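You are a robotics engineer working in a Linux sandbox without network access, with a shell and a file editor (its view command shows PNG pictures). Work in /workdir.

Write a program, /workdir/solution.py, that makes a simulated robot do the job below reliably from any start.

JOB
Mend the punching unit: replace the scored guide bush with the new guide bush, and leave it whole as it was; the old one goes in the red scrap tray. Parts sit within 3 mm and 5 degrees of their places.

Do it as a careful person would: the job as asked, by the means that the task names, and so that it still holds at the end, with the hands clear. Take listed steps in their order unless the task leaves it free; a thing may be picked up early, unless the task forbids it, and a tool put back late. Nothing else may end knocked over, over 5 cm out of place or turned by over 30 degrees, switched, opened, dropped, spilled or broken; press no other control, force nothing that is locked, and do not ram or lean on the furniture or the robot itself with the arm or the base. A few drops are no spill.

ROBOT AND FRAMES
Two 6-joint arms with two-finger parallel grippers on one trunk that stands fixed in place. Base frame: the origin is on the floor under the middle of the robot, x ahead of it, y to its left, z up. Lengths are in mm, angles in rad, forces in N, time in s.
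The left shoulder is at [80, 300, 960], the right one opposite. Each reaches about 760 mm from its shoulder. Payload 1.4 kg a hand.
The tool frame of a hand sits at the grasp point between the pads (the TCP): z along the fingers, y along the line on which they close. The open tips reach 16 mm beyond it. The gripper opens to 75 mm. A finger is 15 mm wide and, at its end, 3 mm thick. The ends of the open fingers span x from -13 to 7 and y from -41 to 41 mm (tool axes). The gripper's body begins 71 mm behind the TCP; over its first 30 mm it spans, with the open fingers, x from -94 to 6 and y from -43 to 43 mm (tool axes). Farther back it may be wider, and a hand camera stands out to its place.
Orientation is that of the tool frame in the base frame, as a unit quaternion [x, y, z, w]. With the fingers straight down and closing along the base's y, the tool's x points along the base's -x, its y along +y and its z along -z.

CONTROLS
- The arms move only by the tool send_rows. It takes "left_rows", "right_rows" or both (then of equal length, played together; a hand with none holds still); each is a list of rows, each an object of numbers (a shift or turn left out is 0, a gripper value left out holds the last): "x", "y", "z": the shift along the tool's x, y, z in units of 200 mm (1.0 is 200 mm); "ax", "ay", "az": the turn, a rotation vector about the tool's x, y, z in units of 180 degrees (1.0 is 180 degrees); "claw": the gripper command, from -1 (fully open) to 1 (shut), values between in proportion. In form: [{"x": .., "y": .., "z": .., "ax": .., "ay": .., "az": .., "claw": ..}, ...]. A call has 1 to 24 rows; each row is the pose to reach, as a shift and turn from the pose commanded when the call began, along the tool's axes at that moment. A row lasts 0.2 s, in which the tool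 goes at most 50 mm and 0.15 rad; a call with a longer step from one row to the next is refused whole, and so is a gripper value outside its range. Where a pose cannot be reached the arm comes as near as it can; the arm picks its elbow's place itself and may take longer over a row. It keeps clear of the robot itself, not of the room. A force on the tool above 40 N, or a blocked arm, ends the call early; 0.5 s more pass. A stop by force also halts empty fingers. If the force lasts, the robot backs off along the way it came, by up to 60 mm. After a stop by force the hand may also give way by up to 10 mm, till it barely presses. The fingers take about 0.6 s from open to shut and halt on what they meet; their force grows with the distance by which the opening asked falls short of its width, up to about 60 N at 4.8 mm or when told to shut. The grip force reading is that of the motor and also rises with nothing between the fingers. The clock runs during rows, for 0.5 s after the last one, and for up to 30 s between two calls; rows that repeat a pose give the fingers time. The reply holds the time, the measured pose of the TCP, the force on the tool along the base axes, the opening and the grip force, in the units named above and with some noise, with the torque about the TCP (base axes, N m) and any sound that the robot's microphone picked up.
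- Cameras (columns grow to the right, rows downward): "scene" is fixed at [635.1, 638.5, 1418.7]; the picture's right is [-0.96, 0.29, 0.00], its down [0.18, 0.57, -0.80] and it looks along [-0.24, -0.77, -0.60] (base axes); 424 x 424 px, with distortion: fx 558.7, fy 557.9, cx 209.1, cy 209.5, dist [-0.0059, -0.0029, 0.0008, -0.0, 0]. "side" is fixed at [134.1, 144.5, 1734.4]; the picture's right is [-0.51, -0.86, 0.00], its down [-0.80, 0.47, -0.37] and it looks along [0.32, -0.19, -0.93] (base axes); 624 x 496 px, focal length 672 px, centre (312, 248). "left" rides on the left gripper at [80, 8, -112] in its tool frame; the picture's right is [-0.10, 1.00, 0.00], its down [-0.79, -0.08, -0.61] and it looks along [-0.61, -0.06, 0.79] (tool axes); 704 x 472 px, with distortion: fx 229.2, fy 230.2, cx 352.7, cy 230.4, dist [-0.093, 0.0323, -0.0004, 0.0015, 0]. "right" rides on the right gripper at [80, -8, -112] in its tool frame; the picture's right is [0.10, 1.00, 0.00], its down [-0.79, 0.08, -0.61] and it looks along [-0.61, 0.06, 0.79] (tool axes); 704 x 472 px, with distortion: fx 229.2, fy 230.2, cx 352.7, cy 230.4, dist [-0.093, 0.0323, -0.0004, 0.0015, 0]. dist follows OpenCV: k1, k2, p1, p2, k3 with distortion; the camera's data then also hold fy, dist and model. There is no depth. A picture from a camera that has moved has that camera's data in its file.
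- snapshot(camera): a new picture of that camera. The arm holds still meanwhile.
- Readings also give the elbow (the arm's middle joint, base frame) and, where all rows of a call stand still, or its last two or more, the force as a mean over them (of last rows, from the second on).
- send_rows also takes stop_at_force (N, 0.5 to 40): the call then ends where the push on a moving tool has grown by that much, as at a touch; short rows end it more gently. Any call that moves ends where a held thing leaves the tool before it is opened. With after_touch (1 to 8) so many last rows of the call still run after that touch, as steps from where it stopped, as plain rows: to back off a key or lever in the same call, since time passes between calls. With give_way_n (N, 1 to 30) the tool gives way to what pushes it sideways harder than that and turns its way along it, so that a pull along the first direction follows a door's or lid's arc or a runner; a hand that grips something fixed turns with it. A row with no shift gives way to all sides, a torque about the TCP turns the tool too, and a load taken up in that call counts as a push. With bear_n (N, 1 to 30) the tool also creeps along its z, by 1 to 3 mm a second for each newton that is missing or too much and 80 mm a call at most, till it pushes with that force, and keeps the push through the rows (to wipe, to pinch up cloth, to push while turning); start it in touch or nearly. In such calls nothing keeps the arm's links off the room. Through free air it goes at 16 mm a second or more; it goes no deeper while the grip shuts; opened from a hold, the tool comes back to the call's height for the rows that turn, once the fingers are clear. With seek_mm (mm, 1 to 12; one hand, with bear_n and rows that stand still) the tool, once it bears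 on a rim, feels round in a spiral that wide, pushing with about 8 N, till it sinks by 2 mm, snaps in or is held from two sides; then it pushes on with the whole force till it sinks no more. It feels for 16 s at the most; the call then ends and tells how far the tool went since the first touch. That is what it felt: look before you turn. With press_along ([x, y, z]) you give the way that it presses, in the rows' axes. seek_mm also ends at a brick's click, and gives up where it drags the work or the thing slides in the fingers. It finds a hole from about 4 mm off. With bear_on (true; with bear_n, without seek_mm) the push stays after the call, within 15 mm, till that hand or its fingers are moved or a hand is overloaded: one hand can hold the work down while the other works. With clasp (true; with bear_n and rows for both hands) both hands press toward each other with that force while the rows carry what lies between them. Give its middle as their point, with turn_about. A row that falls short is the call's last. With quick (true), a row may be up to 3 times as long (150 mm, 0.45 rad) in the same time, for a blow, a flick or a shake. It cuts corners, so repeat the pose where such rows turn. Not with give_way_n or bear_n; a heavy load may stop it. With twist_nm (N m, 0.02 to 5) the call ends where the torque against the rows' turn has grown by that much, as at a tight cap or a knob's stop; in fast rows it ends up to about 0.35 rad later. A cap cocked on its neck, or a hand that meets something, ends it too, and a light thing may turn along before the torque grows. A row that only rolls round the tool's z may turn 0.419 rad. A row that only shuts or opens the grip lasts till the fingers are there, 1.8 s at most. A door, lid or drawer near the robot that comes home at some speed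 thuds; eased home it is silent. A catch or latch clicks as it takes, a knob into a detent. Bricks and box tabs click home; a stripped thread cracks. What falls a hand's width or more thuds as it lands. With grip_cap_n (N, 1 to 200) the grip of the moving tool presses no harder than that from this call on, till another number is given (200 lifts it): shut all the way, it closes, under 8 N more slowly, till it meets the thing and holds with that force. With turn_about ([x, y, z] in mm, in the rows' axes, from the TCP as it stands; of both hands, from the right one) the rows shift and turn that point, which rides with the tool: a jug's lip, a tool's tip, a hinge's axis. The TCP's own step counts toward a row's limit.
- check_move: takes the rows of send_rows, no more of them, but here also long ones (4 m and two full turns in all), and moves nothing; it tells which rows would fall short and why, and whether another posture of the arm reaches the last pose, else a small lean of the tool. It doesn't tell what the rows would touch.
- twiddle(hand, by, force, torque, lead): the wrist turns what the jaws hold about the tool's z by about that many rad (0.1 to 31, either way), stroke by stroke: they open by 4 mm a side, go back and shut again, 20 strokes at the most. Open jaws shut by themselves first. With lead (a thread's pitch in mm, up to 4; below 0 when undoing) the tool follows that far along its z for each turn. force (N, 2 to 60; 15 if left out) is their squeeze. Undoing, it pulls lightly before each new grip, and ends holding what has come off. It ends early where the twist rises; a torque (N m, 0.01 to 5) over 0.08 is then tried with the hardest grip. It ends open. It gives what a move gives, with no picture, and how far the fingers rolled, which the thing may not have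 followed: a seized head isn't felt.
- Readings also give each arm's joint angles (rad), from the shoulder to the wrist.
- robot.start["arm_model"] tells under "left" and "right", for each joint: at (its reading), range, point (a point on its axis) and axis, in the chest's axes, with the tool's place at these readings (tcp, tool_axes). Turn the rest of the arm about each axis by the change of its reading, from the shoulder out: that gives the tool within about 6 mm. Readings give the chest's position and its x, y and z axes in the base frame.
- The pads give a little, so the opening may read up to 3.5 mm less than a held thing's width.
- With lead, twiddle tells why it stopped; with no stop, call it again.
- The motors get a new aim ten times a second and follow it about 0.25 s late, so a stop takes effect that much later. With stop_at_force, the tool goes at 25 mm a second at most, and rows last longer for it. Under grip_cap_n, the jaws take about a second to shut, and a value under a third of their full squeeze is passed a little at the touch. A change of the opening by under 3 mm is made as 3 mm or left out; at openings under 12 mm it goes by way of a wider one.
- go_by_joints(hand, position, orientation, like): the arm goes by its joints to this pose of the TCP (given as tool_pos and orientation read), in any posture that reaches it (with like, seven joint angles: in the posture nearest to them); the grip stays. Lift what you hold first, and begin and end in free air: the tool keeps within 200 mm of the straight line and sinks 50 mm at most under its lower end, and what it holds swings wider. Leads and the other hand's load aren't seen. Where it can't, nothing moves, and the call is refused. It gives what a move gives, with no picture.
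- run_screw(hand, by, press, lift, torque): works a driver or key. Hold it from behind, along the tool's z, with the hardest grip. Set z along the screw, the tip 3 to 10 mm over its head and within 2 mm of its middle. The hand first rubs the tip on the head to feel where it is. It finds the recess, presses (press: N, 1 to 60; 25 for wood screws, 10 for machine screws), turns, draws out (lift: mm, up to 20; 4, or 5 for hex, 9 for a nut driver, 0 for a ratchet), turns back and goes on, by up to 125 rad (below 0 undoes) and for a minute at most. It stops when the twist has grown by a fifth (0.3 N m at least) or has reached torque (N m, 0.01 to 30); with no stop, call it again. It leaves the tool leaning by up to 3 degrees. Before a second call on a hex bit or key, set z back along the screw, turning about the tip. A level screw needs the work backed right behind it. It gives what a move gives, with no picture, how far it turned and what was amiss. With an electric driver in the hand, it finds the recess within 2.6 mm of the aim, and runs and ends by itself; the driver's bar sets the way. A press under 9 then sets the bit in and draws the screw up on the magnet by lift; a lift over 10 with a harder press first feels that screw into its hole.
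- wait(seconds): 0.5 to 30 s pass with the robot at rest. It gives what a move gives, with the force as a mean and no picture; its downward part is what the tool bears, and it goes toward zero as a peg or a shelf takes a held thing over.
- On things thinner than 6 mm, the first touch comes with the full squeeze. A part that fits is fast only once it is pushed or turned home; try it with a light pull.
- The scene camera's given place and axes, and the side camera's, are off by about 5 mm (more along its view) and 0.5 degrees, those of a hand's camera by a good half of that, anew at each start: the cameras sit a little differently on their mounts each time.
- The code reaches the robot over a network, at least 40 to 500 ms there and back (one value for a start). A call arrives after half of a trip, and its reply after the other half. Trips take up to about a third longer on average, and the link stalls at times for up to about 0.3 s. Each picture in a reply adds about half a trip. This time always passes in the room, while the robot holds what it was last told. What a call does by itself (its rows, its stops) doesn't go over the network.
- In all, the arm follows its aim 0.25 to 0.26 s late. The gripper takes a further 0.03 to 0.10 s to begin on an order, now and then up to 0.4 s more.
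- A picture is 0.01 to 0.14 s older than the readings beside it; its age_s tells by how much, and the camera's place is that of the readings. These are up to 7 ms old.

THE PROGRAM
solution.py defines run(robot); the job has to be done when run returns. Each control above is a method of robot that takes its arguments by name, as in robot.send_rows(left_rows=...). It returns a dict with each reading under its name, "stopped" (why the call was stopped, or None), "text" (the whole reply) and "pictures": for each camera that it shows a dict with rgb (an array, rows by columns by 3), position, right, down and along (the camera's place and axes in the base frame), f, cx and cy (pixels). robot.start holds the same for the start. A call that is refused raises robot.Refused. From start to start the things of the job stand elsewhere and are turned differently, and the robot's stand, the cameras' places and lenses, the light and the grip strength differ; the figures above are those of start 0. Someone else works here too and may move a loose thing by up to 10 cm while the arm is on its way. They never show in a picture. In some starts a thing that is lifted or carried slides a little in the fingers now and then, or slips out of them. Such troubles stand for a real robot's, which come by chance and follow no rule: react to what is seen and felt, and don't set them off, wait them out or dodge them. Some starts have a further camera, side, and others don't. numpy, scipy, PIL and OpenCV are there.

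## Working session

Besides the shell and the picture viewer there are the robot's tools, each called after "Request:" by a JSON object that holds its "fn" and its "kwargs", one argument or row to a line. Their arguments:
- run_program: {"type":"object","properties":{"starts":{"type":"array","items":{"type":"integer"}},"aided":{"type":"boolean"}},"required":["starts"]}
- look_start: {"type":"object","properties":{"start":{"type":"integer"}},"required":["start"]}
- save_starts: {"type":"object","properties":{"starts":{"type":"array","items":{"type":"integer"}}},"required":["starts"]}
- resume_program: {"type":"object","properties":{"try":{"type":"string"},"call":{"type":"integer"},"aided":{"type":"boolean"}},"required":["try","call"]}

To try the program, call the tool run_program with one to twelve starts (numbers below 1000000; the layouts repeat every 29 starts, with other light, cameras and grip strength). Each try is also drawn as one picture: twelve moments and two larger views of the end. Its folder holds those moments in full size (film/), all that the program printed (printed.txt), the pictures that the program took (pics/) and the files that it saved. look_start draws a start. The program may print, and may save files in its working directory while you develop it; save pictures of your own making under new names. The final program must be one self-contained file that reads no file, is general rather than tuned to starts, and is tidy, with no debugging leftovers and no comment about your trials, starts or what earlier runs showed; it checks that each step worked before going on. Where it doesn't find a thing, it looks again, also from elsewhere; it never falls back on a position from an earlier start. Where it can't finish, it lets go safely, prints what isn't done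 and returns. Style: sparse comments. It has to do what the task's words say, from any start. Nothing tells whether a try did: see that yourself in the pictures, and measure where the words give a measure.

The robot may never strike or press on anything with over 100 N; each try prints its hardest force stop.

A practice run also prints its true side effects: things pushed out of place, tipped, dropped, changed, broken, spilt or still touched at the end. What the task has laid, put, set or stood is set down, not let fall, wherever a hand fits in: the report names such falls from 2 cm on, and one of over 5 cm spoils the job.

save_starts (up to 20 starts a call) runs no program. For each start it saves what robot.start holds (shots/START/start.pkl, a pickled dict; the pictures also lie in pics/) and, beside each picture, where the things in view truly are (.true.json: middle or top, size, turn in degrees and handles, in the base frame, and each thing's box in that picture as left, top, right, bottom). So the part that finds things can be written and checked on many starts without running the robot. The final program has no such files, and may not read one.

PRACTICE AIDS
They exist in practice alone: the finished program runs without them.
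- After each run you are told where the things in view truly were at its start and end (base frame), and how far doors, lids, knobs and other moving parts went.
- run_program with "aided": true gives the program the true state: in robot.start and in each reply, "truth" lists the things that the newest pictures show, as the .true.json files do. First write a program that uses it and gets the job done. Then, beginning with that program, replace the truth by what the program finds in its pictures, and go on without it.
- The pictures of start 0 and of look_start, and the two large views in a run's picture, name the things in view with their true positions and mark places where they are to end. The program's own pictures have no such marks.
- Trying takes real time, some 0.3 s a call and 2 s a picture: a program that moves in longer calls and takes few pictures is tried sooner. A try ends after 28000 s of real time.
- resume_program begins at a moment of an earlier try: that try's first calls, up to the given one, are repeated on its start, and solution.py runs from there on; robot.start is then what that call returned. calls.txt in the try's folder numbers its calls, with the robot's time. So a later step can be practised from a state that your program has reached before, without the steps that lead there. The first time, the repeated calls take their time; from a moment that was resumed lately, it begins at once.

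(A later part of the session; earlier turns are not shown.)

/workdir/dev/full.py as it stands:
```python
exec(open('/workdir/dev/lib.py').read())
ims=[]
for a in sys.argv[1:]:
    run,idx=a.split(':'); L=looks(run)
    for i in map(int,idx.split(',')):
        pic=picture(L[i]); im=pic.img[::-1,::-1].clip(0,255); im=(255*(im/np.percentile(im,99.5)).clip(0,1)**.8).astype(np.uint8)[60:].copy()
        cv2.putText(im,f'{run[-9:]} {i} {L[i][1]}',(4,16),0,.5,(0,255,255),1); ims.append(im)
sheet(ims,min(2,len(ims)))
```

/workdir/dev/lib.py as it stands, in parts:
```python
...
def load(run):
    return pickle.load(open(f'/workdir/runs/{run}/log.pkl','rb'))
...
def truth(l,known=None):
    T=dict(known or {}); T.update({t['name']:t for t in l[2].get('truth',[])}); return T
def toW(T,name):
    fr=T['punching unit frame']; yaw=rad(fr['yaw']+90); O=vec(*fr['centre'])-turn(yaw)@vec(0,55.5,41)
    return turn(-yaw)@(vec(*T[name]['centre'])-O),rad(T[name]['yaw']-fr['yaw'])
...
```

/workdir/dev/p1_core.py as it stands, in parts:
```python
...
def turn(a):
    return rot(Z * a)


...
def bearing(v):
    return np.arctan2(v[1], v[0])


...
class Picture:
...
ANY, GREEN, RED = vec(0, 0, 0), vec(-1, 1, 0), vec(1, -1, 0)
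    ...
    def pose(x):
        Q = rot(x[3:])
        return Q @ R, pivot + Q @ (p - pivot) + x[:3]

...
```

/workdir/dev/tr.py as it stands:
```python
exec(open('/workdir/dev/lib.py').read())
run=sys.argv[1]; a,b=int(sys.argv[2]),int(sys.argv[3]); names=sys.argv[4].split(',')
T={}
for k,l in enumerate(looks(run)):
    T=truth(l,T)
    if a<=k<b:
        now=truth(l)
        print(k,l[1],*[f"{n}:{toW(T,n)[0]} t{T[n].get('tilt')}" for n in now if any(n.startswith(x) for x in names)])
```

```bash
cd /workdir && python3 dev/show.py 027_start40 33 58 | cut -c1-250; python3 dev/tr.py 027_start40 35 58 guide | cut -c1-200
```

```text
33 c127 lift 0.91/266 tcp(-2.1 -0.6 148.2) g34.4 part(-0.5 1.3 92.2) tilt(1.3 0.7) err(2.1 2.1 2.7) T2 held 0.71 113 (-3.2 -3.1 -0.1) (0.3 -0.4 -0.0)|slid 0.88 140 (-1.7 -1.5 -2.5) (0.4 -0.6 -0.0)
34 c131 bring 0.90/89 tcp(-38.5 203.7 98.7) g34.4 part(-36.1 205.5 40.3) tilt(-1.7 -1.1) err(-0.9 -1.5 -0.3) T1 held 0.84 135 (-0.1 -0.0 0.0) (0.0 0.1 0.0)|seek 0.8 0.51 108 (-8.8 221.7 -0.0)
35 c137 release 0.73/77 tcp(-41.7 201.4 62.6) g34.4 part(-41.6 201.5 4.1) tilt(0.3 0.5) err(-1.4 -1.7 -0.4) T1 
36 c140 check 0.76/81 tcp(-41.3 202.1 63.2) g57.2 seek 0.73 0.87 159 (-42.0 201.5 4.0)
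   plan new bush (14.3 26.7 18.0)
37 c143 grasp 0.91/162 tcp(-70.4 -6.9 95.1) g57.2 seek 0.19 0.24 43 (-57.8 -18.3 -0.0)|seek 0.12 0.15 26 (-86.9 12.1 -0.0)
   astray the new bush could not be gripped
38 c146 inspect 0.93/128 tcp(-96.7 -15.8 110.9) g57.2 any 80 0.39 0.48 41|any 80 0.35 0.42 36|any 80 0.32 0.32 60|any 0 0.31 0.27 47|any 0 0.16 0.28 25|any 38 0.56 0.48 60|any 98 0.54 0.57 103|any 122 0.54 0.41 77|any 39 0.53 0.48 49
   found new bush (-71.2 8.8 25.9) (0.3 1.0 -0.1) 43.35
   turn new bush 561 45 33 (-80.0 60.0 0.0) -90 51
39 c148 grasp 0.98/303 tcp(-65.2 46.0 121.2) g52.4 seek 0.53 0.52 98 (-70.3 8.3 25.9)
40 c150 close_in 0.94/199 tcp(-67.8 45.6 44.5) g52.0 seek 0.61 0.51 94 (-70.0 7.5 25.9)
41 c158 close_in 0.91/138 tcp(-75.3 47.2 25.6) g51.3 seek 0.54 0.55 86 (-73.9 11.5 25.9)
42 c160 close_in 0.92/143 tcp(-76.5 47.1 25.9) g51.8 seek 0.53 0.32 54 (-76.2 13.2 25.9)
   astray the new bush is not where it was
43 c163 inspect 0.99/162 tcp(-78.8 31.5 100.3) g52.4 any 81 0.72 0.85 158|any 81 0.58 0.84 156|any 81 0.49 0.43 79|any 80 0.39 0.34 52|any 0 0.03 0.0 0|any 144 0.62 0.36 69|any 32 0.56 0.55 51|any 46 0.56 0.41 58|any 97 0.52 0.58 109
   found new bush (-47.6 93.6 11.4) (-0.4 -0.9 0.2) 43.35
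   turn new bush 58 27 45 (-80.0 60.0 0.0) 75 -36
44 c165 grasp 0.97/302 tcp(-69.9 45.8 119.5) g52.4 seek 0.78 0.76 130 (-48.1 93.2 11.4)
45 c167 close_in 0.81/144 tcp(-69.9 46.0 34.0) g52.4 seek 0.59 0.77 90 (-48.0 93.3 11.4)
46 c172 close_in 0.81/117 tcp(-71.2 47.2 22.2) g52.4 seek 0.31 0.65 60 (-49.4 93.0 11.4)
47 c174 close_in 0.78/153 tcp(-67.6 50.0 36.1) g52.4 seek 0.63 0.72 87 (-47.7 93.1 11.4)
48 c182 close_in 0.84/128 tcp(-68.4 51.8 22.8) g52.0 seek 0.42 0.74 68 (-47.0 92.1 11.4)
49 c184 take_hold 0.91/136 tcp(-68.9 51.4 21.4) g34.6 
50 c187 lay 0.40/89 tcp(-78.6 67.3 64.4) g34.6 part(-77.4 66.7 16.5) tilt(-0.4 -1.9) err(1.4 1.3 16.0) T3 
51 c189 lay 0.56/130 tcp(-78.0 66.7 64.2) g34.6 part(-76.7 65.7 16.4) tilt(-0.7 -1.3) err(1.0 1.6 15.9) T2 
52 c199 release 0.45/105 tcp(-78.1 62.5 63.7) g34.6 part(-76.4 60.1 15.9) tilt(-1.1 0.4) err(2.1 -0.2 15.4) T2 
53 c204 inspect 0.97/191 tcp(-102.7 42.1 99.9) g57.4 any 0 0.71 0.76 139|any 81 0.47 0.34 63|any 80 0.43 0.28 52|any 80 0.42 0.42 80|any 0 0.1 0.3 19|any 54 0.62 0.49 70|any 50 0.6 0.5 64|any 8 0.56 0.53 98|any 140 0.56 0.55 108
   found new bush (-77.6 58.9 0.1) (0.0 0.0 1.0) 43.35
54 c205 check 0.97/210 tcp(-103.0 41.9 100.0) g57.4 seek 0.77 0.74 136 (-78.0 58.8 0.1)
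   plan new bush (14.3 35.4 18.0)
55 c207 grasp 0.97/221 tcp(-82.7 53.9 88.7) g57.4 seek 0.78 0.82 148 (-78.3 58.7 0.1)
56 c209 close_in 0.97/185 tcp(-82.0 55.0 70.6) g57.4 seek 0.82 0.82 150 (-78.5 58.8 0.1)
57 c215 close_in 0.95/144 tcp(-82.7 54.4 57.5) g57.4 seek 0.8 0.82 150 (-78.3 58.8 0.1)
35 release guide bush:[-76.   -4.5  27. ] t0
36 check guide bush:[-76.   -4.5  27. ] t0
37 grasp guide bush:[-55.   65.5  16. ] t81
38 inspect guide bush:[-55.   65.5  16. ] t81
39 grasp guide bush:[-55.   65.5  16. ] t81
40 close_in guide bush:[-55.   65.5  16. ] t81
41 close_in guide bush:[-60.   68.5  15. ] t81
42 close_in guide bush:[-60.   68.5  15. ] t81
43 inspect guide bush:[-60.   68.5  15. ] t81
44 grasp guide bush:[-60.   68.5  15. ] t81
45 close_in guide bush:[-60.   68.5  15. ] t81
46 close_in guide bush:[-60.   68.5  15. ] t81
47 close_in guide bush:[-60.   68.5  15. ] t81
48 close_in guide bush:[-60.   68.5  15. ] t81
49 take_hold guide bush:[-60.   68.5  15. ] t81
50 lay guide bush:[-79.   64.5  28. ] t3
51 lay guide bush:[-78.   63.5  28. ] t2
52 release guide bush:[-79.   60.5  28. ] t2
53 inspect guide bush:[-79.   57.5  27. ] t0
54 check guide bush:[-79.   57.5  27. ] t0
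55 grasp guide bush:[-79.   57.5  27. ] t0
56 close_in guide bush:[-79.   57.5  27. ] t0
57 close_in guide bush:[-79.   57.5  27. ] t0
```

```bash
cd /workdir && python3 dev/show.py 027_start40 35 39 s | cut -c1-200; ls runs/027_start40/film; python3 dev/full.py 027_start40:36,37,38,43
```

```text
35 c137 release 0.73/77 tcp(-41.7 201.4 62.6) g34.4 part(-41.6 201.5 4.1) tilt(0.3 0.5) err(-1.4 -1.7 -0.4) T1 
      c138 n2 t205 tcp(-40.7 202.7 63.9) lag(-4.5 -4.6 -7.8) F(-0.7 -1.1 -1.3) Mz0.0 g34.4  
      c139 n3 t206 tcp(-40.3 203.6 64.0) lag(-4.1 -3.7 -7.7) F(0.0 0.5 -0.7) Mz0.0 g57.2  
36 c140 check 0.76/81 tcp(-41.3 202.1 63.2) g57.2 seek 0.73 0.87 159 (-42.0 201.5 4.0)
   plan new bush (14.3 26.7 18.0)
      c141 n7 t210 tcp(-36.0 208.0 125.3) lag(-0.0 -0.5 -11.5) F(0.6 0.2 -2.2) Mz0.02 g57.2  
      c142 n14 t214 tcp(-72.9 -4.8 92.1) lag(2.0 0.5 6.2) F(0.2 -0.1 1.1) Mz-0.07 g57.2  
37 c143 grasp 0.91/162 tcp(-70.4 -6.9 95.1) g57.2 seek 0.19 0.24 43 (-57.8 -18.3 -0.0)|seek 0.12 0.15 26 (-86.9 12.1 -0.0)
   astray the new bush could not be gripped
      c144 n2 t215 tcp(-70.3 -8.1 100.1) lag(-2.2 -1.9 -10.0) F(-0.7 1.0 -1.9) Mz-0.05 g57.2  
      c145 n3 t217 tcp(-97.3 -14.7 111.6) lag(4.7 2.3 -4.0) F(2.9 -0.4 -0.2) Mz0.01 g57.2  
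38 c146 inspect 0.93/128 tcp(-96.7 -15.8 110.9) g57.2 any 80 0.39 0.48 41|any 80 0.35 0.42 36|any 80 0.32 0.32 60|any 0 0.31 0.27 47|any 0 0.16 0.28 25|any 38 0.56 0.48 60|any 98 0.54 0.57 103|any 122
   found new bush (-71.2 8.8 25.9) (0.3 1.0 -0.1) 43.35
   turn new bush 561 45 33 (-80.0 60.0 0.0) -90 51
      c147 n11 t230 tcp(-60.8 46.3 119.4) lag(-1.5 0.3 3.5) F(-2.8 0.1 0.4) Mz-0.03 g52.4  
00_0s.png
01_39s.png
02_62s.png
03_86s.png
04_114s.png
05_143s.png
06_180s.png
07_230s.png
08_294s.png
09_366s.png
10_451s.png
11_547s.png
```

View /tmp/v.png

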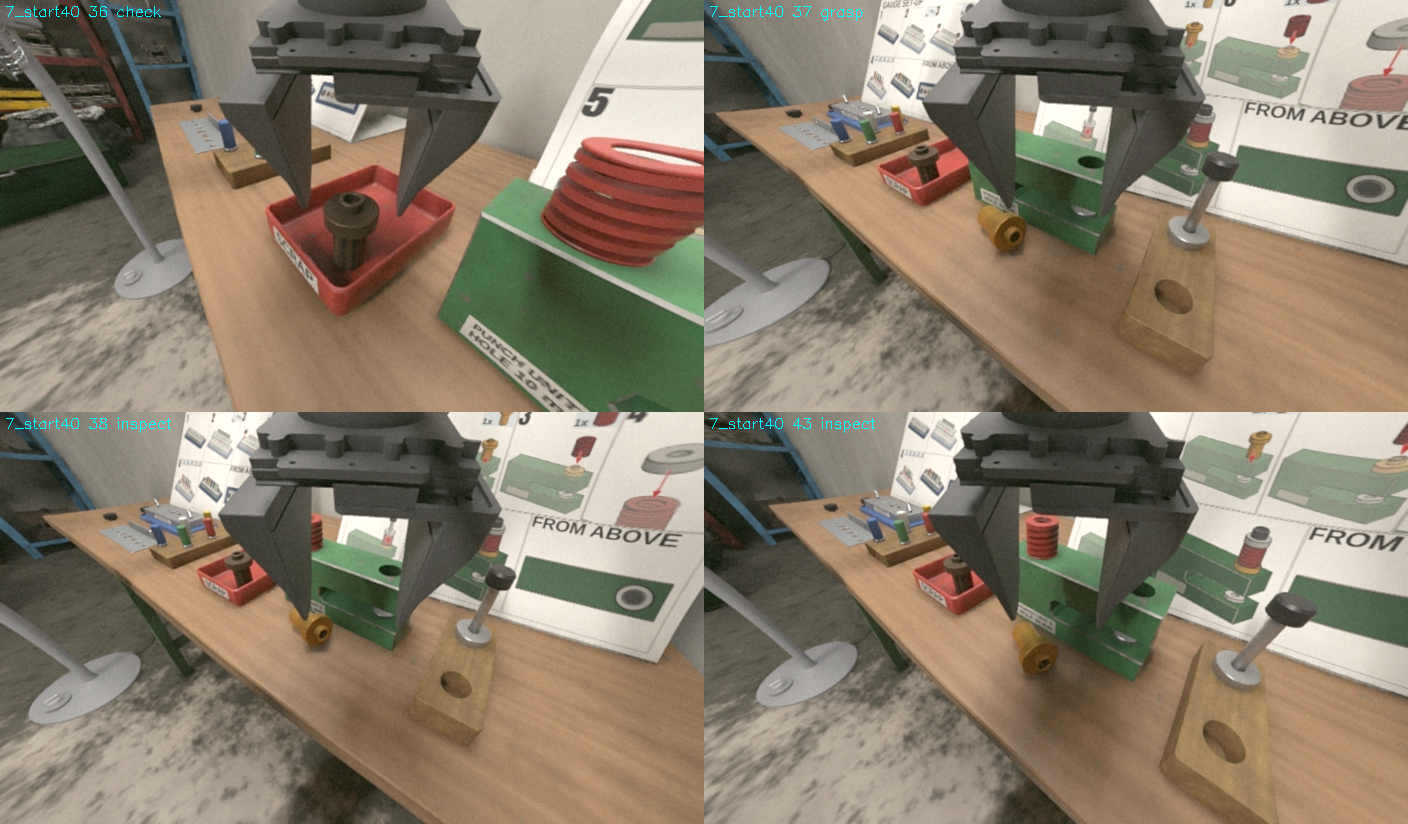

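```bash
cd /workdir && grep snapshot runs/026_start40/calls.txt | awk '$2>150 && $2<300 {printf "%s:%s ", $1, $2}'; python3 - <<'E'
import cv2,numpy as np,glob,re
calls={int(l.split()[0]):float(l.split()[1]) for l in open('/workdir/runs/026_start40/calls.txt') if 'snapshot' in l}
ks=[k for k,t in calls.items() if 170<t<260][-8:]
ims=[]
for k in ks:
    im=cv2.imread(glob.glob(f'/workdir/runs/026_start40/pics/{k:03d}_*.png')[0])[::-1,::-1][110:400,160:540].astype(float)
    im=(255*(im/np.percentile(im,99.5)).clip(0,1)**.8).astype(np.uint8).copy(); cv2.putText(im,f'{k} {calls[k]}',(4,16),0,.5,(255,255,0),1); ims.append(im)
while len(ims)%4: ims.append(ims[0]*0)
cv2.imwrite('/tmp/v.png',np.vstack([np.hstack(ims[i:i+4]) for i in range(0,len(ims),4)]))
E
```

```text
100:152.6 105:160.8 110:168.8 115:176.9 121:185.7 126:192.6 128:202.5 130:221.8 133:234.1 136:249.9 138:267.2 141:279.8 143:292.5 Traceback (most recent call last):
  File "<stdin>", line 6, in <module>
IndexError: list index out of range
```

View /tmp/v.png

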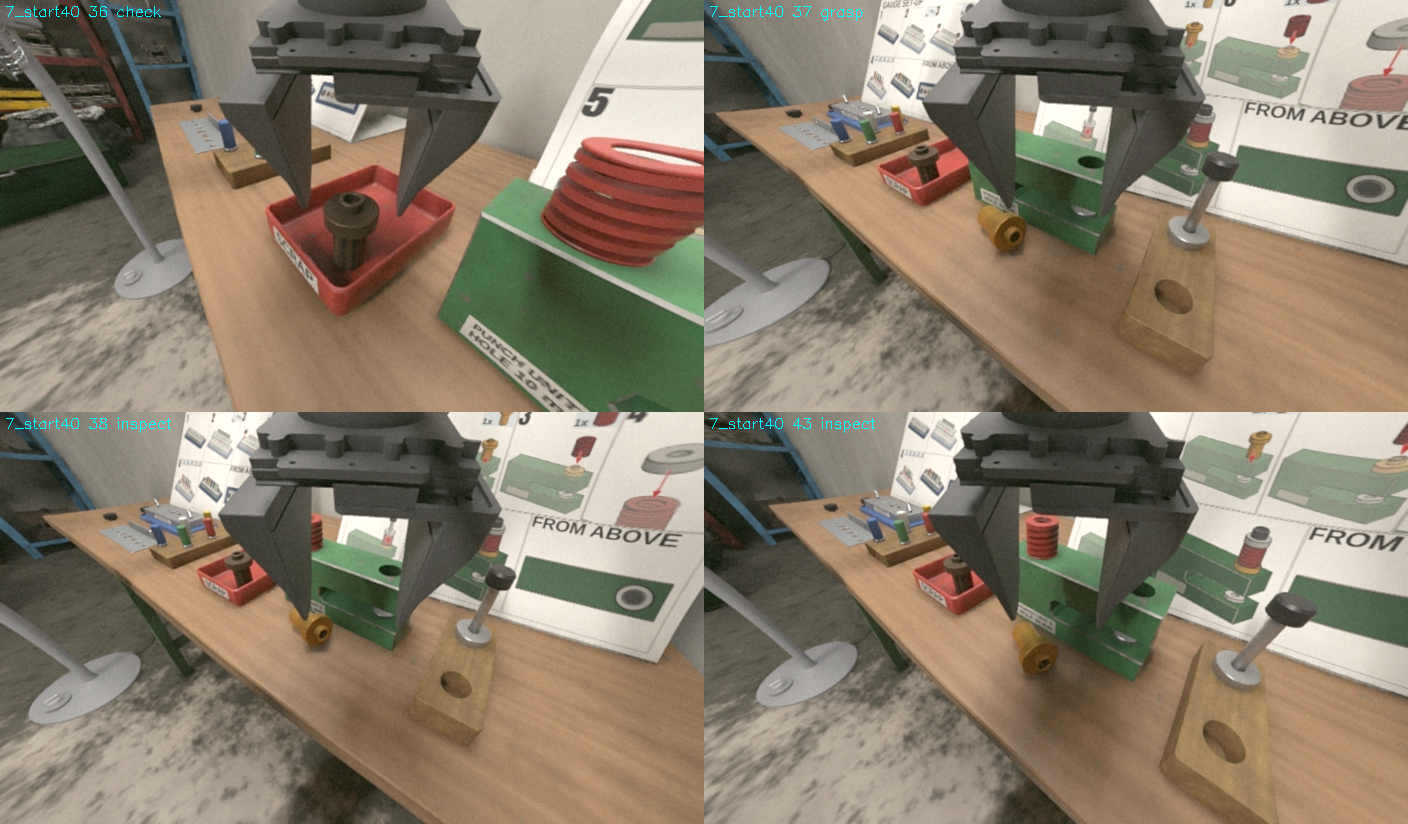

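```bash
cd /workdir && python3 - <<'E'
import cv2,numpy as np,glob,re
calls=[(int(l.split()[0]),float(l.split()[1])) for l in open('/workdir/runs/026_start40/calls.txt') if 'snapshot' in l]
files=sorted(f for f in glob.glob('/workdir/runs/026_start40/pics/*.png') if '000_' not in f)
print(len(calls),len(files),files[:4])
ims=[]
for (k,t),fn in zip(calls,files):
    if not 170<t<270: continue
    im=cv2.imread(fn)[::-1,::-1][110:400,160:540].astype(float)
    im=(255*(im/np.percentile(im,99.5)).clip(0,1)**.8).astype(np.uint8).copy(); cv2.putText(im,f'{k} {t}',(4,16),0,.5,(255,255,0),1); ims.append(im)
while len(ims)%4: ims.append(ims[0]*0)
cv2.imwrite('/tmp/v.png',np.vstack([np.hstack(ims[i:i+4]) for i in range(0,len(ims),4)]))
E
sed -n 115,130p runs/026_start40/calls.txt | tr '\n' ';'
```

```text
82 82 ['/workdir/runs/026_start40/pics/003_left.png', '/workdir/runs/026_start40/pics/004_right.png', '/workdir/runs/026_start40/pics/008_right.png', '/workdir/runs/026_start40/pics/011_right.png']
115 176.9 s snapshot;116 179.0 s send_rows;117 181.0 s send_rows;118 182.9 s send_rows;119 184.0 s send_rows;120 185.5 s send_rows;121 185.7 s snapshot;122 186.8 s send_rows;123 189.0 s send_rows;124 190.7 s send_rows;125 192.4 s send_rows;126 192.6 s snapshot;127 202.3 s send_rows;128 202.5 s snapshot;129 221.6 s send_rows;130 221.8 s snapshot;
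```

View /tmp/v.png

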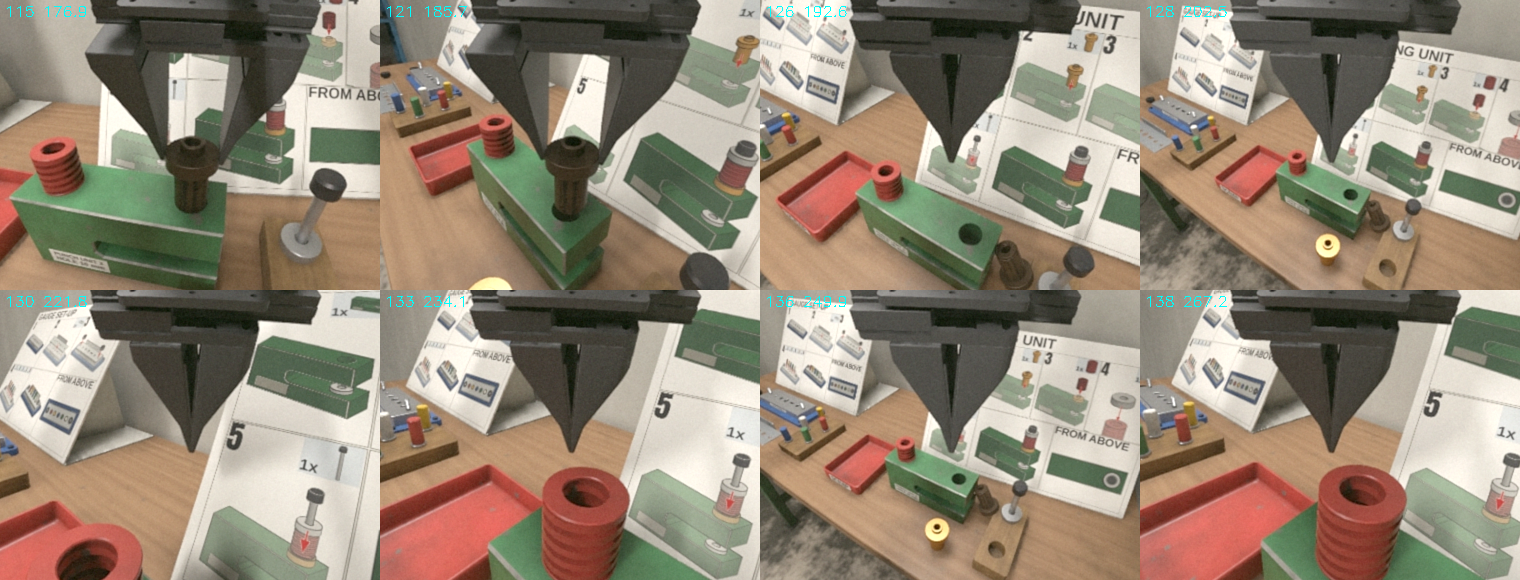

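```bash
cd /workdir
python3 dev/show.py 027_start18 40 200 | cut -c1-260 | awk 'length>0' | grep -v "^(.*) $" | head -70
```

```text
40 c148 grasp 0.98/132 tcp(74.7 -49.3 104.1) g57.1 seek 0.81 0.88 159 (70.3 -61.4 0.0)
41 c150 close_in 0.94/125 tcp(78.0 -58.0 77.0) g57.1 seek 0.8 0.8 144 (70.4 -61.2 0.0)
42 c156 close_in 0.93/119 tcp(73.1 -56.0 58.4) g57.1 seek 0.6 0.68 123 (70.2 -61.7 0.0)
43 c158 take_hold 0.91/124 tcp(72.7 -56.1 58.4) g35.1 
44 c161 lift 0.94/131 tcp(70.9 -52.6 72.2) g35.1 part(67.9 -57.4 13.8) tilt(0.6 -0.9) err(0.3 1.3 0.3) T2 held 0.75 118 (-0.5 0.1 0.0) (0.1 0.2 0.0)
45 c164 bring 0.98/125 tcp(-5.7 6.2 150.3) g35.1 part(-3.2 2.6 91.8) tilt(0.5 -1.9) err(-0.2 1.3 0.2) T2 held 0.74 117 (0.0 -0.1 0.1) (0.4 0.5 0.0)
46 c168 rub 0.98/118 tcp(-4.1 2.5 148.9) g35.1 part(-1.1 -3.0 90.6) tilt(0.1 -0.0) err(-1.0 0.9 0.1) T1 held 0.73 114 (-0.3 0.4 0.1) (0.5 0.6 -0.0)
(-2.4 -0.0 -2.6) (-2.0 2.2 -3.2) (-1.5 -3.0 -3.2) (-1.7 1.9 -3.2) (-1.2 -3.4 -3.1) (-1.4 2.1 -3.4) (-1.1 -3.4 -3.2) (-1.1 2.1 -3.0) (-0.7 -3.4 -2.7) (-1.0 2.5 -3.2) (-0.5 -3.6 -2.9) (-1.1 2.6 -3.0) (-0.2 -3.4 -2.8) (0.5 2.9 -2.5) (0.7 -3.4 -2.4) (0.5 3.1 -2.6)
48 c221 bring 0.99/111 tcp(-1.7 5.8 156.3) g35.1 part(1.1 1.6 99.0) tilt(0.4 -0.5) err(-1.6 2.4 0.5) T1 held 0.72 114 (-0.1 -0.1 0.0) (-0.2 0.4 0.0)
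49 c225 rub 0.98/114 tcp(-1.0 5.2 147.3) g35.1 part(2.0 0.5 90.1) tilt(0.0 -0.0) err(-1.5 2.2 0.6) T1 held 0.72 114 (0.3 -0.5 -0.0) (-0.2 -0.0 -0.0)
(-0.6 -0.4 -0.3) (0.5 4.1 -0.2) (0.7 -4.1 -0.5) (0.6 1.6 -0.4) (0.9 -3.4 -0.4) (0.6 3.6 -0.7) (0.8 -1.8 -0.2) (0.6 3.7 -0.5) (0.7 -1.9 -0.3) (0.3 4.5 -0.7) (0.6 -8.6 -0.6) (0.3 0.6 -0.9) (0.5 -4.9 -0.7) (0.5 1.1 -0.4) (0.8 -4.4 -0.4) (0.6 0.9 -0.4) (0.7 -4.7 -
51 c278 bring 0.99/106 tcp(-1.7 2.9 158.8) g35.1 part(0.7 -1.5 101.6) tilt(0.2 -0.0) err(-2.0 2.4 1.1) T1 held 0.7 110 (0.2 0.1 0.0) (0.2 0.3 -0.0)
52 c282 rub 0.98/115 tcp(-3.3 5.2 146.3) g35.1 part(-0.6 1.2 89.1) tilt(0.3 -0.3) err(-1.2 2.8 0.6) T0 held 0.77 121 (-0.1 -0.4 -0.0) (0.1 0.5 0.0)
(-0.6 -0.4 -0.4) (-0.6 2.8 -0.4) (-0.1 -2.7 -0.3) (-0.6 2.5 -0.8) (-0.2 -2.9 -0.7) (-0.4 4.5 -0.4) (-0.1 -5.6 -0.9) (-0.1 0.7 -0.9) (0.2 -4.5 -0.7) (-0.3 1.0 -0.7) (-0.3 -4.5 -0.6) (-0.4 1.4 -0.5) (0.4 -4.7 -0.3) (0.1 1.3 -0.5) (0.5 -5.0 -0.3) (0.4 1.8 -0.5) (
54 c335 bring 0.97/162 tcp(-3.5 58.1 159.0) g35.1 part(-1.1 54.4 101.8) tilt(0.3 -0.5) err(-2.3 1.5 0.3) T0 held 0.64 101 (0.3 0.1 0.0) (0.0 0.4 0.0)|slid 0.65 103 (0.0 0.7 0.2) (0.4 0.4 0.0)
55 c341 release 0.97/188 tcp(-2.9 60.0 139.6) g35.1 part(-0.0 56.3 82.7) tilt(0.3 -0.1) err(-1.3 2.1 0.2) T0 
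56 c344 check 0.96/184 tcp(-2.7 59.7 139.9) g57.1 seek 0.67 0.58 105 (1.2 54.5 82.0)
   plan new bush (14.3 -51.1 18.0)
57 c347 grasp 0.89/172 tcp(3.0 51.0 181.3) g57.1 seek 0.81 0.92 163 (1.4 53.5 82.0)
58 c349 close_in 0.89/181 tcp(0.7 55.2 156.1) g57.1 seek 0.8 0.87 158 (1.5 54.0 82.0)
59 c354 close_in 0.88/188 tcp(0.2 57.1 138.7) g57.1 seek 0.76 0.88 162 (1.4 54.4 82.0)
60 c356 take_hold 0.90/191 tcp(0.2 56.9 138.6) g35.3 
61 c359 lift 0.88/194 tcp(-1.6 59.6 148.5) g35.3 part(-0.8 57.8 91.9) tilt(0.9 -0.4) err(-0.4 0.7 0.4) T1 held 0.86 132 (0.5 -0.6 -0.0) (-0.4 -0.5 0.0)
62 c362 bring 0.97/158 tcp(-1.9 2.6 156.6) g35.3 part(-0.1 0.0 100.0) tilt(0.2 -0.3) err(-0.7 0.2 0.5) T0 held 0.87 135 (0.0 0.1 -0.0) (-0.4 -0.6 -0.0)
63 c366 rub 0.96/157 tcp(-2.0 2.6 147.1) g35.3 part(-0.2 -0.1 90.4) tilt(0.2 -0.2) err(-0.8 0.2 -0.1) T0 held 0.86 132 (0.1 -0.0 -0.0) (-0.4 -0.6 -0.0)
(-2.4 0.3 -2.5) (-2.1 2.2 -2.4) (-2.1 -2.7 -2.7) (-1.8 2.6 -2.6) (-1.7 -3.1 -2.4) (-1.8 2.9 -2.6) (-1.3 -3.4 -2.6) (-1.3 3.9 -2.4) (-0.7 -2.4 -6.1) (-1.5 2.9 -6.9) (-1.2 -2.7 -7.2) (-2.9 -0.5 74.8)F4 (-1.6 0.6 74.2)F5 (-0.1 2.5 71.6)F6 (-1.8 1.4 69.7)F6 64 c38
(-0.8 1.4 69.8)F7 (-1.5 0.9 67.8)F8 (-0.4 2.1 65.8)F9 (-1.8 1.0 63.7)F9 65 c390 wring 0.94/149 tcp(-2.0 3.8 119.2) g35.3 part(-0.4 1.4 62.5) tilt(0.1 -0.6) err(-0.3 0.7 0.0) T0 
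(-0.7 1.5 61.9)F9 (-1.4 0.8 59.3)F10 (-0.2 1.7 56.8)F10 (-1.9 0.8 53.8)F10 66 c395 wring 0.95/150 tcp(-1.7 4.0 108.6) g35.3 part(-0.5 1.3 51.9) tilt(0.5 -0.3) err(-0.3 0.8 0.4) T1 
(-1.3 1.0 51.2)F10 (-1.6 0.4 48.6)F10 (-1.2 0.6 46.4)F11 (-1.8 0.4 44.1)F11 67 c400 release 0.96/154 tcp(-2.2 3.6 101.2) g35.3 part(-0.9 0.9 44.5) tilt(0.8 -0.1) err(-0.5 0.5 -0.0) T1 
68 c403 check 0.92/158 tcp(-2.3 3.8 101.6) g57.1 along 0.79 -1.0
   plan spring (26.6 -46.4 18.0)
69 c406 grasp 0.88/242 tcp(-3.0 108.3 153.1) g53.1 seek 0.94 0.93 123 (-2.5 108.4 82.0)
70 c408 close_in 0.90/238 tcp(-3.5 109.5 126.0) g53.1 seek 0.9 0.85 112 (-2.6 108.7 82.0)
71 c414 close_in 0.93/222 tcp(-4.5 110.6 111.1) g53.1 seek 0.89 0.89 118 (-2.7 108.7 82.0)
72 c416 take_hold 0.92/233 tcp(-4.2 111.1 110.5) g29.8 
73 c419 lift 0.92/237 tcp(-4.3 111.3 125.4) g29.8 part(-2.3 109.1 96.9) tilt(-0.1 0.2) err(-0.2 0.7 -0.1) T0 held 0.92 105 (0.5 -0.4 0.0) (-0.1 -0.7 0.0)
74 c421 bring 0.96/159 tcp(1.0 4.4 147.3) g29.8 part(3.1 1.4 118.9) tilt(-0.0 0.3) err(-0.5 0.5 -0.1) T0 held 0.84 97 (-0.1 -0.0 0.0) (-0.3 -0.5 0.0)
75 c425 rub 0.96/162 tcp(-1.4 2.5 135.7) g29.8 part(0.4 -0.4 107.3) tilt(0.2 0.1) err(-0.9 0.7 0.3) T0 held 0.83 95 (0.0 0.1 0.0) (-0.3 -0.5 0.0)
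(-0.2 0.2 -0.4) (-0.1 3.2 -0.5) (-0.2 -1.4 -0.4) (-0.3 3.2 -0.3) (-0.3 -2.4 -0.4) (-0.5 2.8 -0.6) (-0.5 -4.6 -0.8) (-0.8 1.1 -0.7) (-0.5 -4.4 -0.8) (-1.0 1.7 -1.0) (-0.6 -3.9 -0.8) (-1.0 3.0 -1.0) (-0.4 -3.1 -0.9) (-0.2 4.0 -0.4) (-0.1 -4.4 -1.0) (0.7 3.6 -0.8
77 c478 bring 0.96/162 tcp(-5.1 0.6 142.5) g29.8 part(-3.4 -2.2 114.1) tilt(0.4 -0.1) err(-0.4 0.3 0.1) T0 held 0.85 97 (-0.1 -0.1 0.0) (-0.4 -0.3 0.0)
78 c482 rub 0.96/160 tcp(-0.4 2.8 137.4) g29.8 part(1.5 -0.2 109.1) tilt(-0.2 0.3) err(-0.6 0.3 0.1) T1 held 0.87 99 (-0.0 -0.0 0.0) (-0.5 -0.3 -0.0)
80 c535 bring 0.95/151 tcp(-0.2 1.2 150.3) g29.8 part(1.8 -1.9 122.0) tilt(-0.2 0.6) err(-1.1 0.7 -0.0) T1 held 0.91 104 (0.1 -0.0 0.0) (-0.4 -0.3 0.0)
81 c539 rub 0.95/161 tcp(-2.1 2.7 136.0) g29.8 part(-0.2 -0.2 107.8) tilt(0.2 0.2) err(-0.8 0.2 0.8) T0 held 0.86 98 (-0.1 0.1 0.0) (-0.3 -0.2 0.0)
(-1.4 0.3 -0.4) (-1.3 3.3 -0.1) (-1.1 -1.6 -0.4) (-1.3 3.1 -0.7) (-1.4 -2.0 -0.4) (-1.2 3.0 -0.4) (-1.3 -2.0 -0.4) (-1.7 3.1 -0.8) (-1.8 -3.2 -6.2) (-3.7 -0.3 92.8)F4 82 c553 release 0.96/165 tcp(-3.2 3.1 120.6) g29.8 part(-1.6 0.5 92.3) tilt(0.6 -0.3) err(-0.
83 c556 check 0.97/170 tcp(-3.3 3.3 121.0) g54.0 along 0.7 -1.0
   plan punch (38.7 -14.6 34.0)
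84 c559 grasp 0.95/87 tcp(7.7 -90.9 165.6) g54.0 seek 0.76 0.86 85 (12.4 -93.0 30.0)
85 c562 close_in 0.88/133 tcp(7.4 -91.4 66.7) g54.0 seek 0.65 0.82 81 (11.4 -91.9 30.0)
86 c569 close_in 0.82/128 tcp(6.1 -89.2 46.9) g54.0 seek 0.56 0.74 73 (11.5 -92.1 30.0)
87 c571 close_in 0.87/136 tcp(6.7 -90.7 58.9) g54.0 seek 0.62 0.8 79 (11.5 -91.9 30.0)
88 c578 close_in 0.85/134 tcp(6.2 -90.1 51.7) g54.0 seek 0.61 0.82 81 (11.4 -91.9 30.0)
89 c580 close_in 0.87/130 tcp(6.6 -94.6 63.5) g54.0 seek 0.68 0.84 83 (11.5 -91.8 30.0)
90 c587 close_in 0.87/138 tcp(4.6 -90.3 52.1) g54.0 seek 0.66 0.71 70 (11.4 -91.9 30.0)
   astray the punch could not be gripped
91 c590 inspect 0.97/30 tcp(-2.7 -67.1 187.5) g54.0 any 84 0.35 0.48 99|any 84 0.33 0.45 90|any 84 0.3 0.26 50|any 84 0.3 0.28 52|any 0 0.42 0.82 137|any 23 0.54 0.63 113|any 41 0.48 0.56 61|any 16 0.47 0.61 99|any 20 0.42 0.44 84|along 0.16 0.0
```

```bash
cd /workdir && python3 dev/show.py 027_start18 85 91 s | cut -c1-120; cat > dev/rubs.py <<'E'
exec(open('/workdir/dev/lib.py').read())
NAME={'spring':('stripper spring',17),'new bush':('guide bush',27.5)}
for run in sys.argv[1:]:
    run=run.split('/')[-1]; T={}; cur=[]; info=None
    def flush():
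        if not cur: return
        a=np.array(cur); z=a[:,2]; d=np.nonzero(z<np.median(z[:3])-2.2)[0]; k=d[0] if len(d) else None
        o=a[:k if k else None,0]
        print(run[:3],run[9:],info,f'n{len(a)} z0 {z[0]:.1f} out0 {a[0,0]:.1f} range {o.min():.1f}..{o.max():.1f}', f'IN k{k} at {a[k-1,0]:.1f}' if k else 'miss', f'end z {z[-1]:.1f}')
    for l in load(run):
        if l[0]=='look':
            flush(); cur=[]; T=truth(l,T); d=l[4]
            if d['held'] in NAME and NAME[d['held']][0] in T:
                R,p=d['things'][d['held']]; n,h=NAME[d['held']]; e=p+R[:,2]*h-toW(T,n)[0]
                A=turn(bearing(np.cross(d['axes'][:,1],Z))); e=e@A; info=f"{d['held'][:3]} p{np.degrees(np.arctan2(-d['axes'][2,0],-d['axes'][2,2])):.0f} err {e[0]:.1f} {e[1]:.1f} {e[2]:.1f}"
        elif l[0]=='rub': cur.append(l[2])
    flush()
E
python3 dev/rubs.py runs/024* runs/025* runs/027*
```

```text
85 c562 close_in 0.88/133 tcp(7.4 -91.4 66.7) g54.0 seek 0.65 0.82 81 (11.4 -91.9 30.0)
      c563 n2 t821 tcp(6.4 -92.2 63.4) lag(3.0 0.6 10.3) F(1.0 -0.7 0.9) Mz-0.01 g54.0  
      c564 n1 t822 tcp(5.4 -90.0 54.7) lag(2.5 0.9 9.3) F(0.6 0.6 0.9) Mz-0.04 g54.0  
      c565 n1 t822 tcp(5.4 -90.4 53.6) lag(2.7 0.8 10.0) F(-0.3 1.2 2.0) Mz-0.03 g54.0  
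      c566 n1 t824 tcp(5.4 -91.0 51.6) lag(3.1 0.3 10.2) F(1.3 0.7 2.5) Mz-0.02 g54.0  
      c567 n1 t824 tcp(5.3 -90.9 50.4) lag(3.3 0.0 10.7) F(2.2 -0.1 1.6) Mz-0.04 g54.0  
      c568 n1 t825 tcp(5.0 -89.7 46.2) lag(2.4 0.5 8.4) F(-1.6 1.1 1.1) Mz-0.02 g54.0  
86 c569 close_in 0.82/128 tcp(6.1 -89.2 46.9) g54.0 seek 0.56 0.74 73 (11.5 -92.1 30.0)
      c570 n4 t828 tcp(6.4 -91.2 60.7) lag(-1.8 2.5 -14.6) F(0.9 0.1 -2.0) Mz-0.05 g54.0  
87 c571 close_in 0.87/136 tcp(6.7 -90.7 58.9) g54.0 seek 0.62 0.8 79 (11.5 -91.9 30.0)
      c572 n1 t830 tcp(5.3 -88.8 53.4) lag(-1.7 2.2 -10.0) F(-1.3 1.6 -0.9) Mz-0.03 g54.0  
      c573 n1 t831 tcp(5.4 -88.8 53.1) lag(-0.5 2.1 -2.8) F(-0.8 0.9 0.7) Mz-0.02 g54.0  
      c574 n1 t832 tcp(5.3 -88.7 52.6) lag(0.1 2.2 2.3) F(-6.6 2.3 1.0) Mz0.03 g54.0  
      c575 n1 t833 tcp(4.9 -89.4 52.7) lag(0.3 1.8 6.0) F(0.3 0.3 0.4) Mz-0.04 g54.0  
      c576 n1 t834 tcp(5.3 -88.3 50.4) lag(-0.6 3.0 6.0) F(1.1 -0.1 0.2) Mz0.0 g54.0  
      c577 n1 t834 tcp(5.1 -90.2 49.3) lag(-0.1 2.2 6.7) F(-1.8 1.4 0.4) Mz-0.02 g54.0  
88 c578 close_in 0.85/134 tcp(6.2 -90.1 51.7) g54.0 seek 0.61 0.82 81 (11.4 -91.9 30.0)
      c579 n4 t837 tcp(6.6 -94.9 65.2) lag(-1.1 3.2 -13.3) F(1.3 -1.8 -0.8) Mz-0.01 g54.0  
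89 c580 close_in 0.87/130 tcp(6.6 -94.6 63.5) g54.0 seek 0.68 0.84 83 (11.5 -91.8 30.0)
      c581 n1 t839 tcp(6.2 -92.8 58.3) lag(-0.3 1.1 -4.9) F(1.2 0.1 0.3) Mz0.0 g54.0  
      c582 n1 t840 tcp(5.7 -89.3 54.3) lag(1.9 1.2 3.3) F(-7.1 3.1 0.5) Mz0.02 g54.0  
      c583 n1 t841 tcp(4.7 -89.7 53.8) lag(2.1 0.4 7.5) F(-3.9 1.5 0.8) Mz0.0 g54.0  
      c584 n1 t842 tcp(4.8 -89.1 50.7) lag(1.4 0.8 6.7) F(-4.8 2.4 0.3) Mz-0.02 g54.0  
      c585 n1 t842 tcp(4.5 -90.1 50.3) lag(1.3 -0.0 7.6) F(2.0 -1.6 0.5) Mz-0.04 g54.0  
      c586 n1 t843 tcp(4.5 -90.1 49.5) lag(1.0 -0.3 8.6) F(-2.0 0.0 1.8) Mz-0.02 g54.0  
90 c587 close_in 0.87/138 tcp(4.6 -90.3 52.1) g54.0 seek 0.66 0.71 70 (11.4 -91.9 30.0)
   astray the punch could not be gripped
      c588 n15 t848 tcp(5.5 -92.6 171.0) lag(1.4 1.9 -12.9) F(-4.1 1.3 -1.2) Mz-0.03 g54.0  
      c589 n12 t852 tcp(-2.9 -66.8 187.2) lag(0.8 -0.0 -8.6) F(4.0 -0.9 -1.0) Mz0.05 g54.0  
024 16 new p18 err -0.7 -0.5 0.6 n3 z0 -3.4 out0 -1.6 range -1.6..-1.2 IN k2 at -1.2 end z -8.7
024 16 spr p18 err -0.7 -0.4 0.2 n44 z0 0.8 out0 0.6 range -0.9..0.6 IN k10 at -0.9 end z -2.2
024 16 spr p18 err -1.1 0.6 0.4 n44 z0 -2.0 out0 -1.4 range -1.4..0.4 miss end z -2.9
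024 16 spr p18 err -0.6 -1.0 -0.2 n44 z0 -2.9 out0 -1.0 range -1.0..0.6 miss end z -3.1
024 16 spr p18 err -0.4 0.3 -0.0 n44 z0 -2.6 out0 -0.8 range -1.0..0.8 miss end z -3.9
024 17 new p19 err 1.8 -0.7 -1.5 n26 z0 -2.3 out0 -2.7 range -2.7..3.7 IN k23 at 1.5 end z -8.9
024 17 spr p18 err -0.4 -0.4 0.2 n6 z0 0.4 out0 -0.3 range -0.8..-0.2 IN k4 at -0.5 end z -6.1
024 22 new p18 err -0.1 -0.7 -1.1 n14 z0 -0.9 out0 -1.9 range -1.9..-0.2 IN k11 at -0.2 end z -7.3
024 22 spr p18 err -0.5 -0.5 -0.2 n8 z0 -0.5 out0 -0.9 range -1.3..-0.4 IN k6 at -1.3 end z -7.2
024 25 new p18 err -0.1 0.8 0.2 n28 z0 -1.6 out0 -0.4 range -1.9..1.0 IN k24 at -1.9 end z -7.4
024 25 spr p18 err -0.5 0.6 -0.1 n4 z0 -0.1 out0 -0.7 range -0.7..-0.5 IN k2 at -0.5 end z -5.0
024 27 new p14 err 1.0 -0.1 -1.6 n21 z0 -1.6 out0 -0.5 range -0.7..1.8 IN k18 at 1.4 end z -9.5
024 27 spr p18 err -0.0 0.2 -0.4 n44 z0 -2.5 out0 -1.0 range -1.5..0.9 miss end z -3.7
024 27 spr p17 err -1.0 -0.5 0.2 n44 z0 -1.6 out0 -2.0 range -2.0..0.5 miss end z -3.6
024 27 spr p17 err -0.9 -0.7 -0.2 n44 z0 -3.2 out0 -1.9 range -1.9..0.7 miss end z -3.7
024 27 spr p18 err -0.7 -0.6 0.2 n44 z0 -2.5 out0 -1.5 range -1.5..0.5 miss end z -4.0
024 28 new p18 err 1.5 0.8 -0.6 n13 z0 -1.9 out0 -1.6 range -1.7..0.5 IN k11 at 0.5 end z -7.4
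024 28 spr p19 err -0.4 -0.1 -0.3 n5 z0 0.0 out0 -0.3 range -0.7..-0.1 IN k3 at -0.7 end z -5.3
024 3 new p14 err 0.1 -0.5 -0.9 n10 z0 -1.4 out0 -3.9 range -3.9..-0.0 IN k8 at -0.0 end z -7.6
024 3 spr p18 err -0.5 -0.9 0.1 n7 z0 -1.0 out0 -1.6 range -1.9..-1.0 IN k6 at -1.2 end z -5.2
024 4 new p18 err -1.5 0.1 1.2 n35 z0 -1.3 out0 -0.9 range -3.2..1.2 IN k22 at -3.2 end z -7.2
024 4 spr p18 err 0.0 0.6 -0.5 n25 z0 -1.0 out0 -0.3 range -2.8..2.2 IN k24 at -2.8 end z -5.1
024 5 new p18 err 0.3 0.6 -1.1 n19 z0 -2.2 out0 -2.3 range -2.3..2.6 IN k17 at 2.6 end z -8.1
024 5 spr p19 err 0.5 -0.2 -0.6 n5 z0 -1.0 out0 -0.4 range -0.6..-0.4 IN k3 at -0.6 end z -4.8
024 7 new p18 err -0.6 0.4 -0.0 n13 z0 -2.4 out0 -1.7 range -1.7..1.2 IN k11 at 1.2 end z -7.0
024 7 spr p18 err -1.1 -0.5 -0.5 n2 z0 -4.1 out0 -2.2 range -2.2..-1.4 miss end z -6.9
024 9 new p18 err 1.1 0.2 -1.6 n44 z0 -3.0 out0 -2.0 range -2.0..1.5 miss end z -4.0
024 9 new p18 err 1.1 -0.0 -1.3 n17 z0 -1.9 out0 -2.1 range -2.1..0.8 IN k11 at 0.8 end z -8.4
024 9 spr p18 err 0.1 0.2 -0.4 n6 z0 -0.7 out0 -0.7 range -0.7..-0.5 IN k4 at -0.6 end z -6.1
025 16 new p18 err -1.2 -0.1 0.0 n7 z0 -1.5 out0 0.1 range -1.9..0.1 IN k6 at -1.9 end z -7.2
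025 16 spr p18 err -1.3 0.3 0.2 n5 z0 0.4 out0 -0.1 range -0.1..-0.0 IN k3 at -0.1 end z -6.4
025 25 new p18 err -0.1 -0.0 0.3 n19 z0 -2.2 out0 -1.7 range -1.7..1.6 IN k14 at 1.6 end z -7.1
025 25 spr p18 err 0.3 0.9 -0.5 n13 z0 -0.5 out0 -0.2 range -1.4..0.1 IN k11 at -1.4 end z -8.1
025 27 new p15 err 0.4 -0.1 -1.3 n19 z0 -0.6 out0 -1.2 range -1.3..2.6 IN k16 at 2.6 end z -10.3
025 27 spr p18 err -1.2 0.3 0.2 n15 z0 -0.2 out0 0.6 range -0.5..0.6 IN k13 at -0.4 end z -5.0
025 28 new p18 err 0.3 0.7 -1.2 n13 z0 -0.8 out0 -1.4 range -1.9..0.4 IN k11 at 0.4 end z -7.3
025 28 spr p23 err -0.9 -0.3 -0.4 n5 z0 -0.6 out0 -0.9 range -1.5..-0.8 IN k4 at -1.5 end z -7.3
027 0 new p18 err 0.1 -0.5 0.2 n16 z0 -2.3 out0 -1.7 range -1.7..-0.2 IN k10 at -0.3 end z -7.1
027 0 spr p18 err -0.6 0.4 0.5 n12 z0 -0.5 out0 0.4 range -0.7..0.7 IN k11 at -0.7 end z -4.1
027 18 new p38 err -1.3 -0.3 0.1 n44 z0 -2.6 out0 -2.4 range -2.4..1.2 miss end z -3.0
027 18 new p41 err -2.7 0.1 0.6 n44 z0 -0.3 out0 -0.6 range -0.6..1.0 miss end z -0.7
027 18 new p41 err -3.0 0.6 0.6 n44 z0 -0.4 out0 -0.6 range -0.6..1.0 miss end z -0.7
027 18 new p18 err -0.6 -0.5 -0.1 n11 z0 -2.5 out0 -2.4 range -2.4..-1.3 IN k8 at -1.3 end z -7.2
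027 18 spr p18 err -1.1 -0.4 0.3 n44 z0 -0.4 out0 -0.2 range -1.2..1.4 miss end z -1.2
027 18 spr p19 err -0.6 -0.4 0.1 n44 z0 -1.0 out0 -1.2 range -1.8..2.3 miss end z -2.1
027 18 spr p19 err -0.7 -0.6 0.8 n9 z0 -0.4 out0 -1.4 range -1.7..-1.1 IN k8 at -1.7 end z -6.2
027 40 new p17 err 0.5 0.7 -1.3 n23 z0 -1.1 out0 -1.5 range -1.5..1.2 IN k13 at 1.2 end z -7.2
027 40 spr p17 err -0.6 0.3 0.0 n3 z0 -0.0 out0 -0.4 range -0.7..-0.4 IN k2 at -0.7 end z -6.8
```

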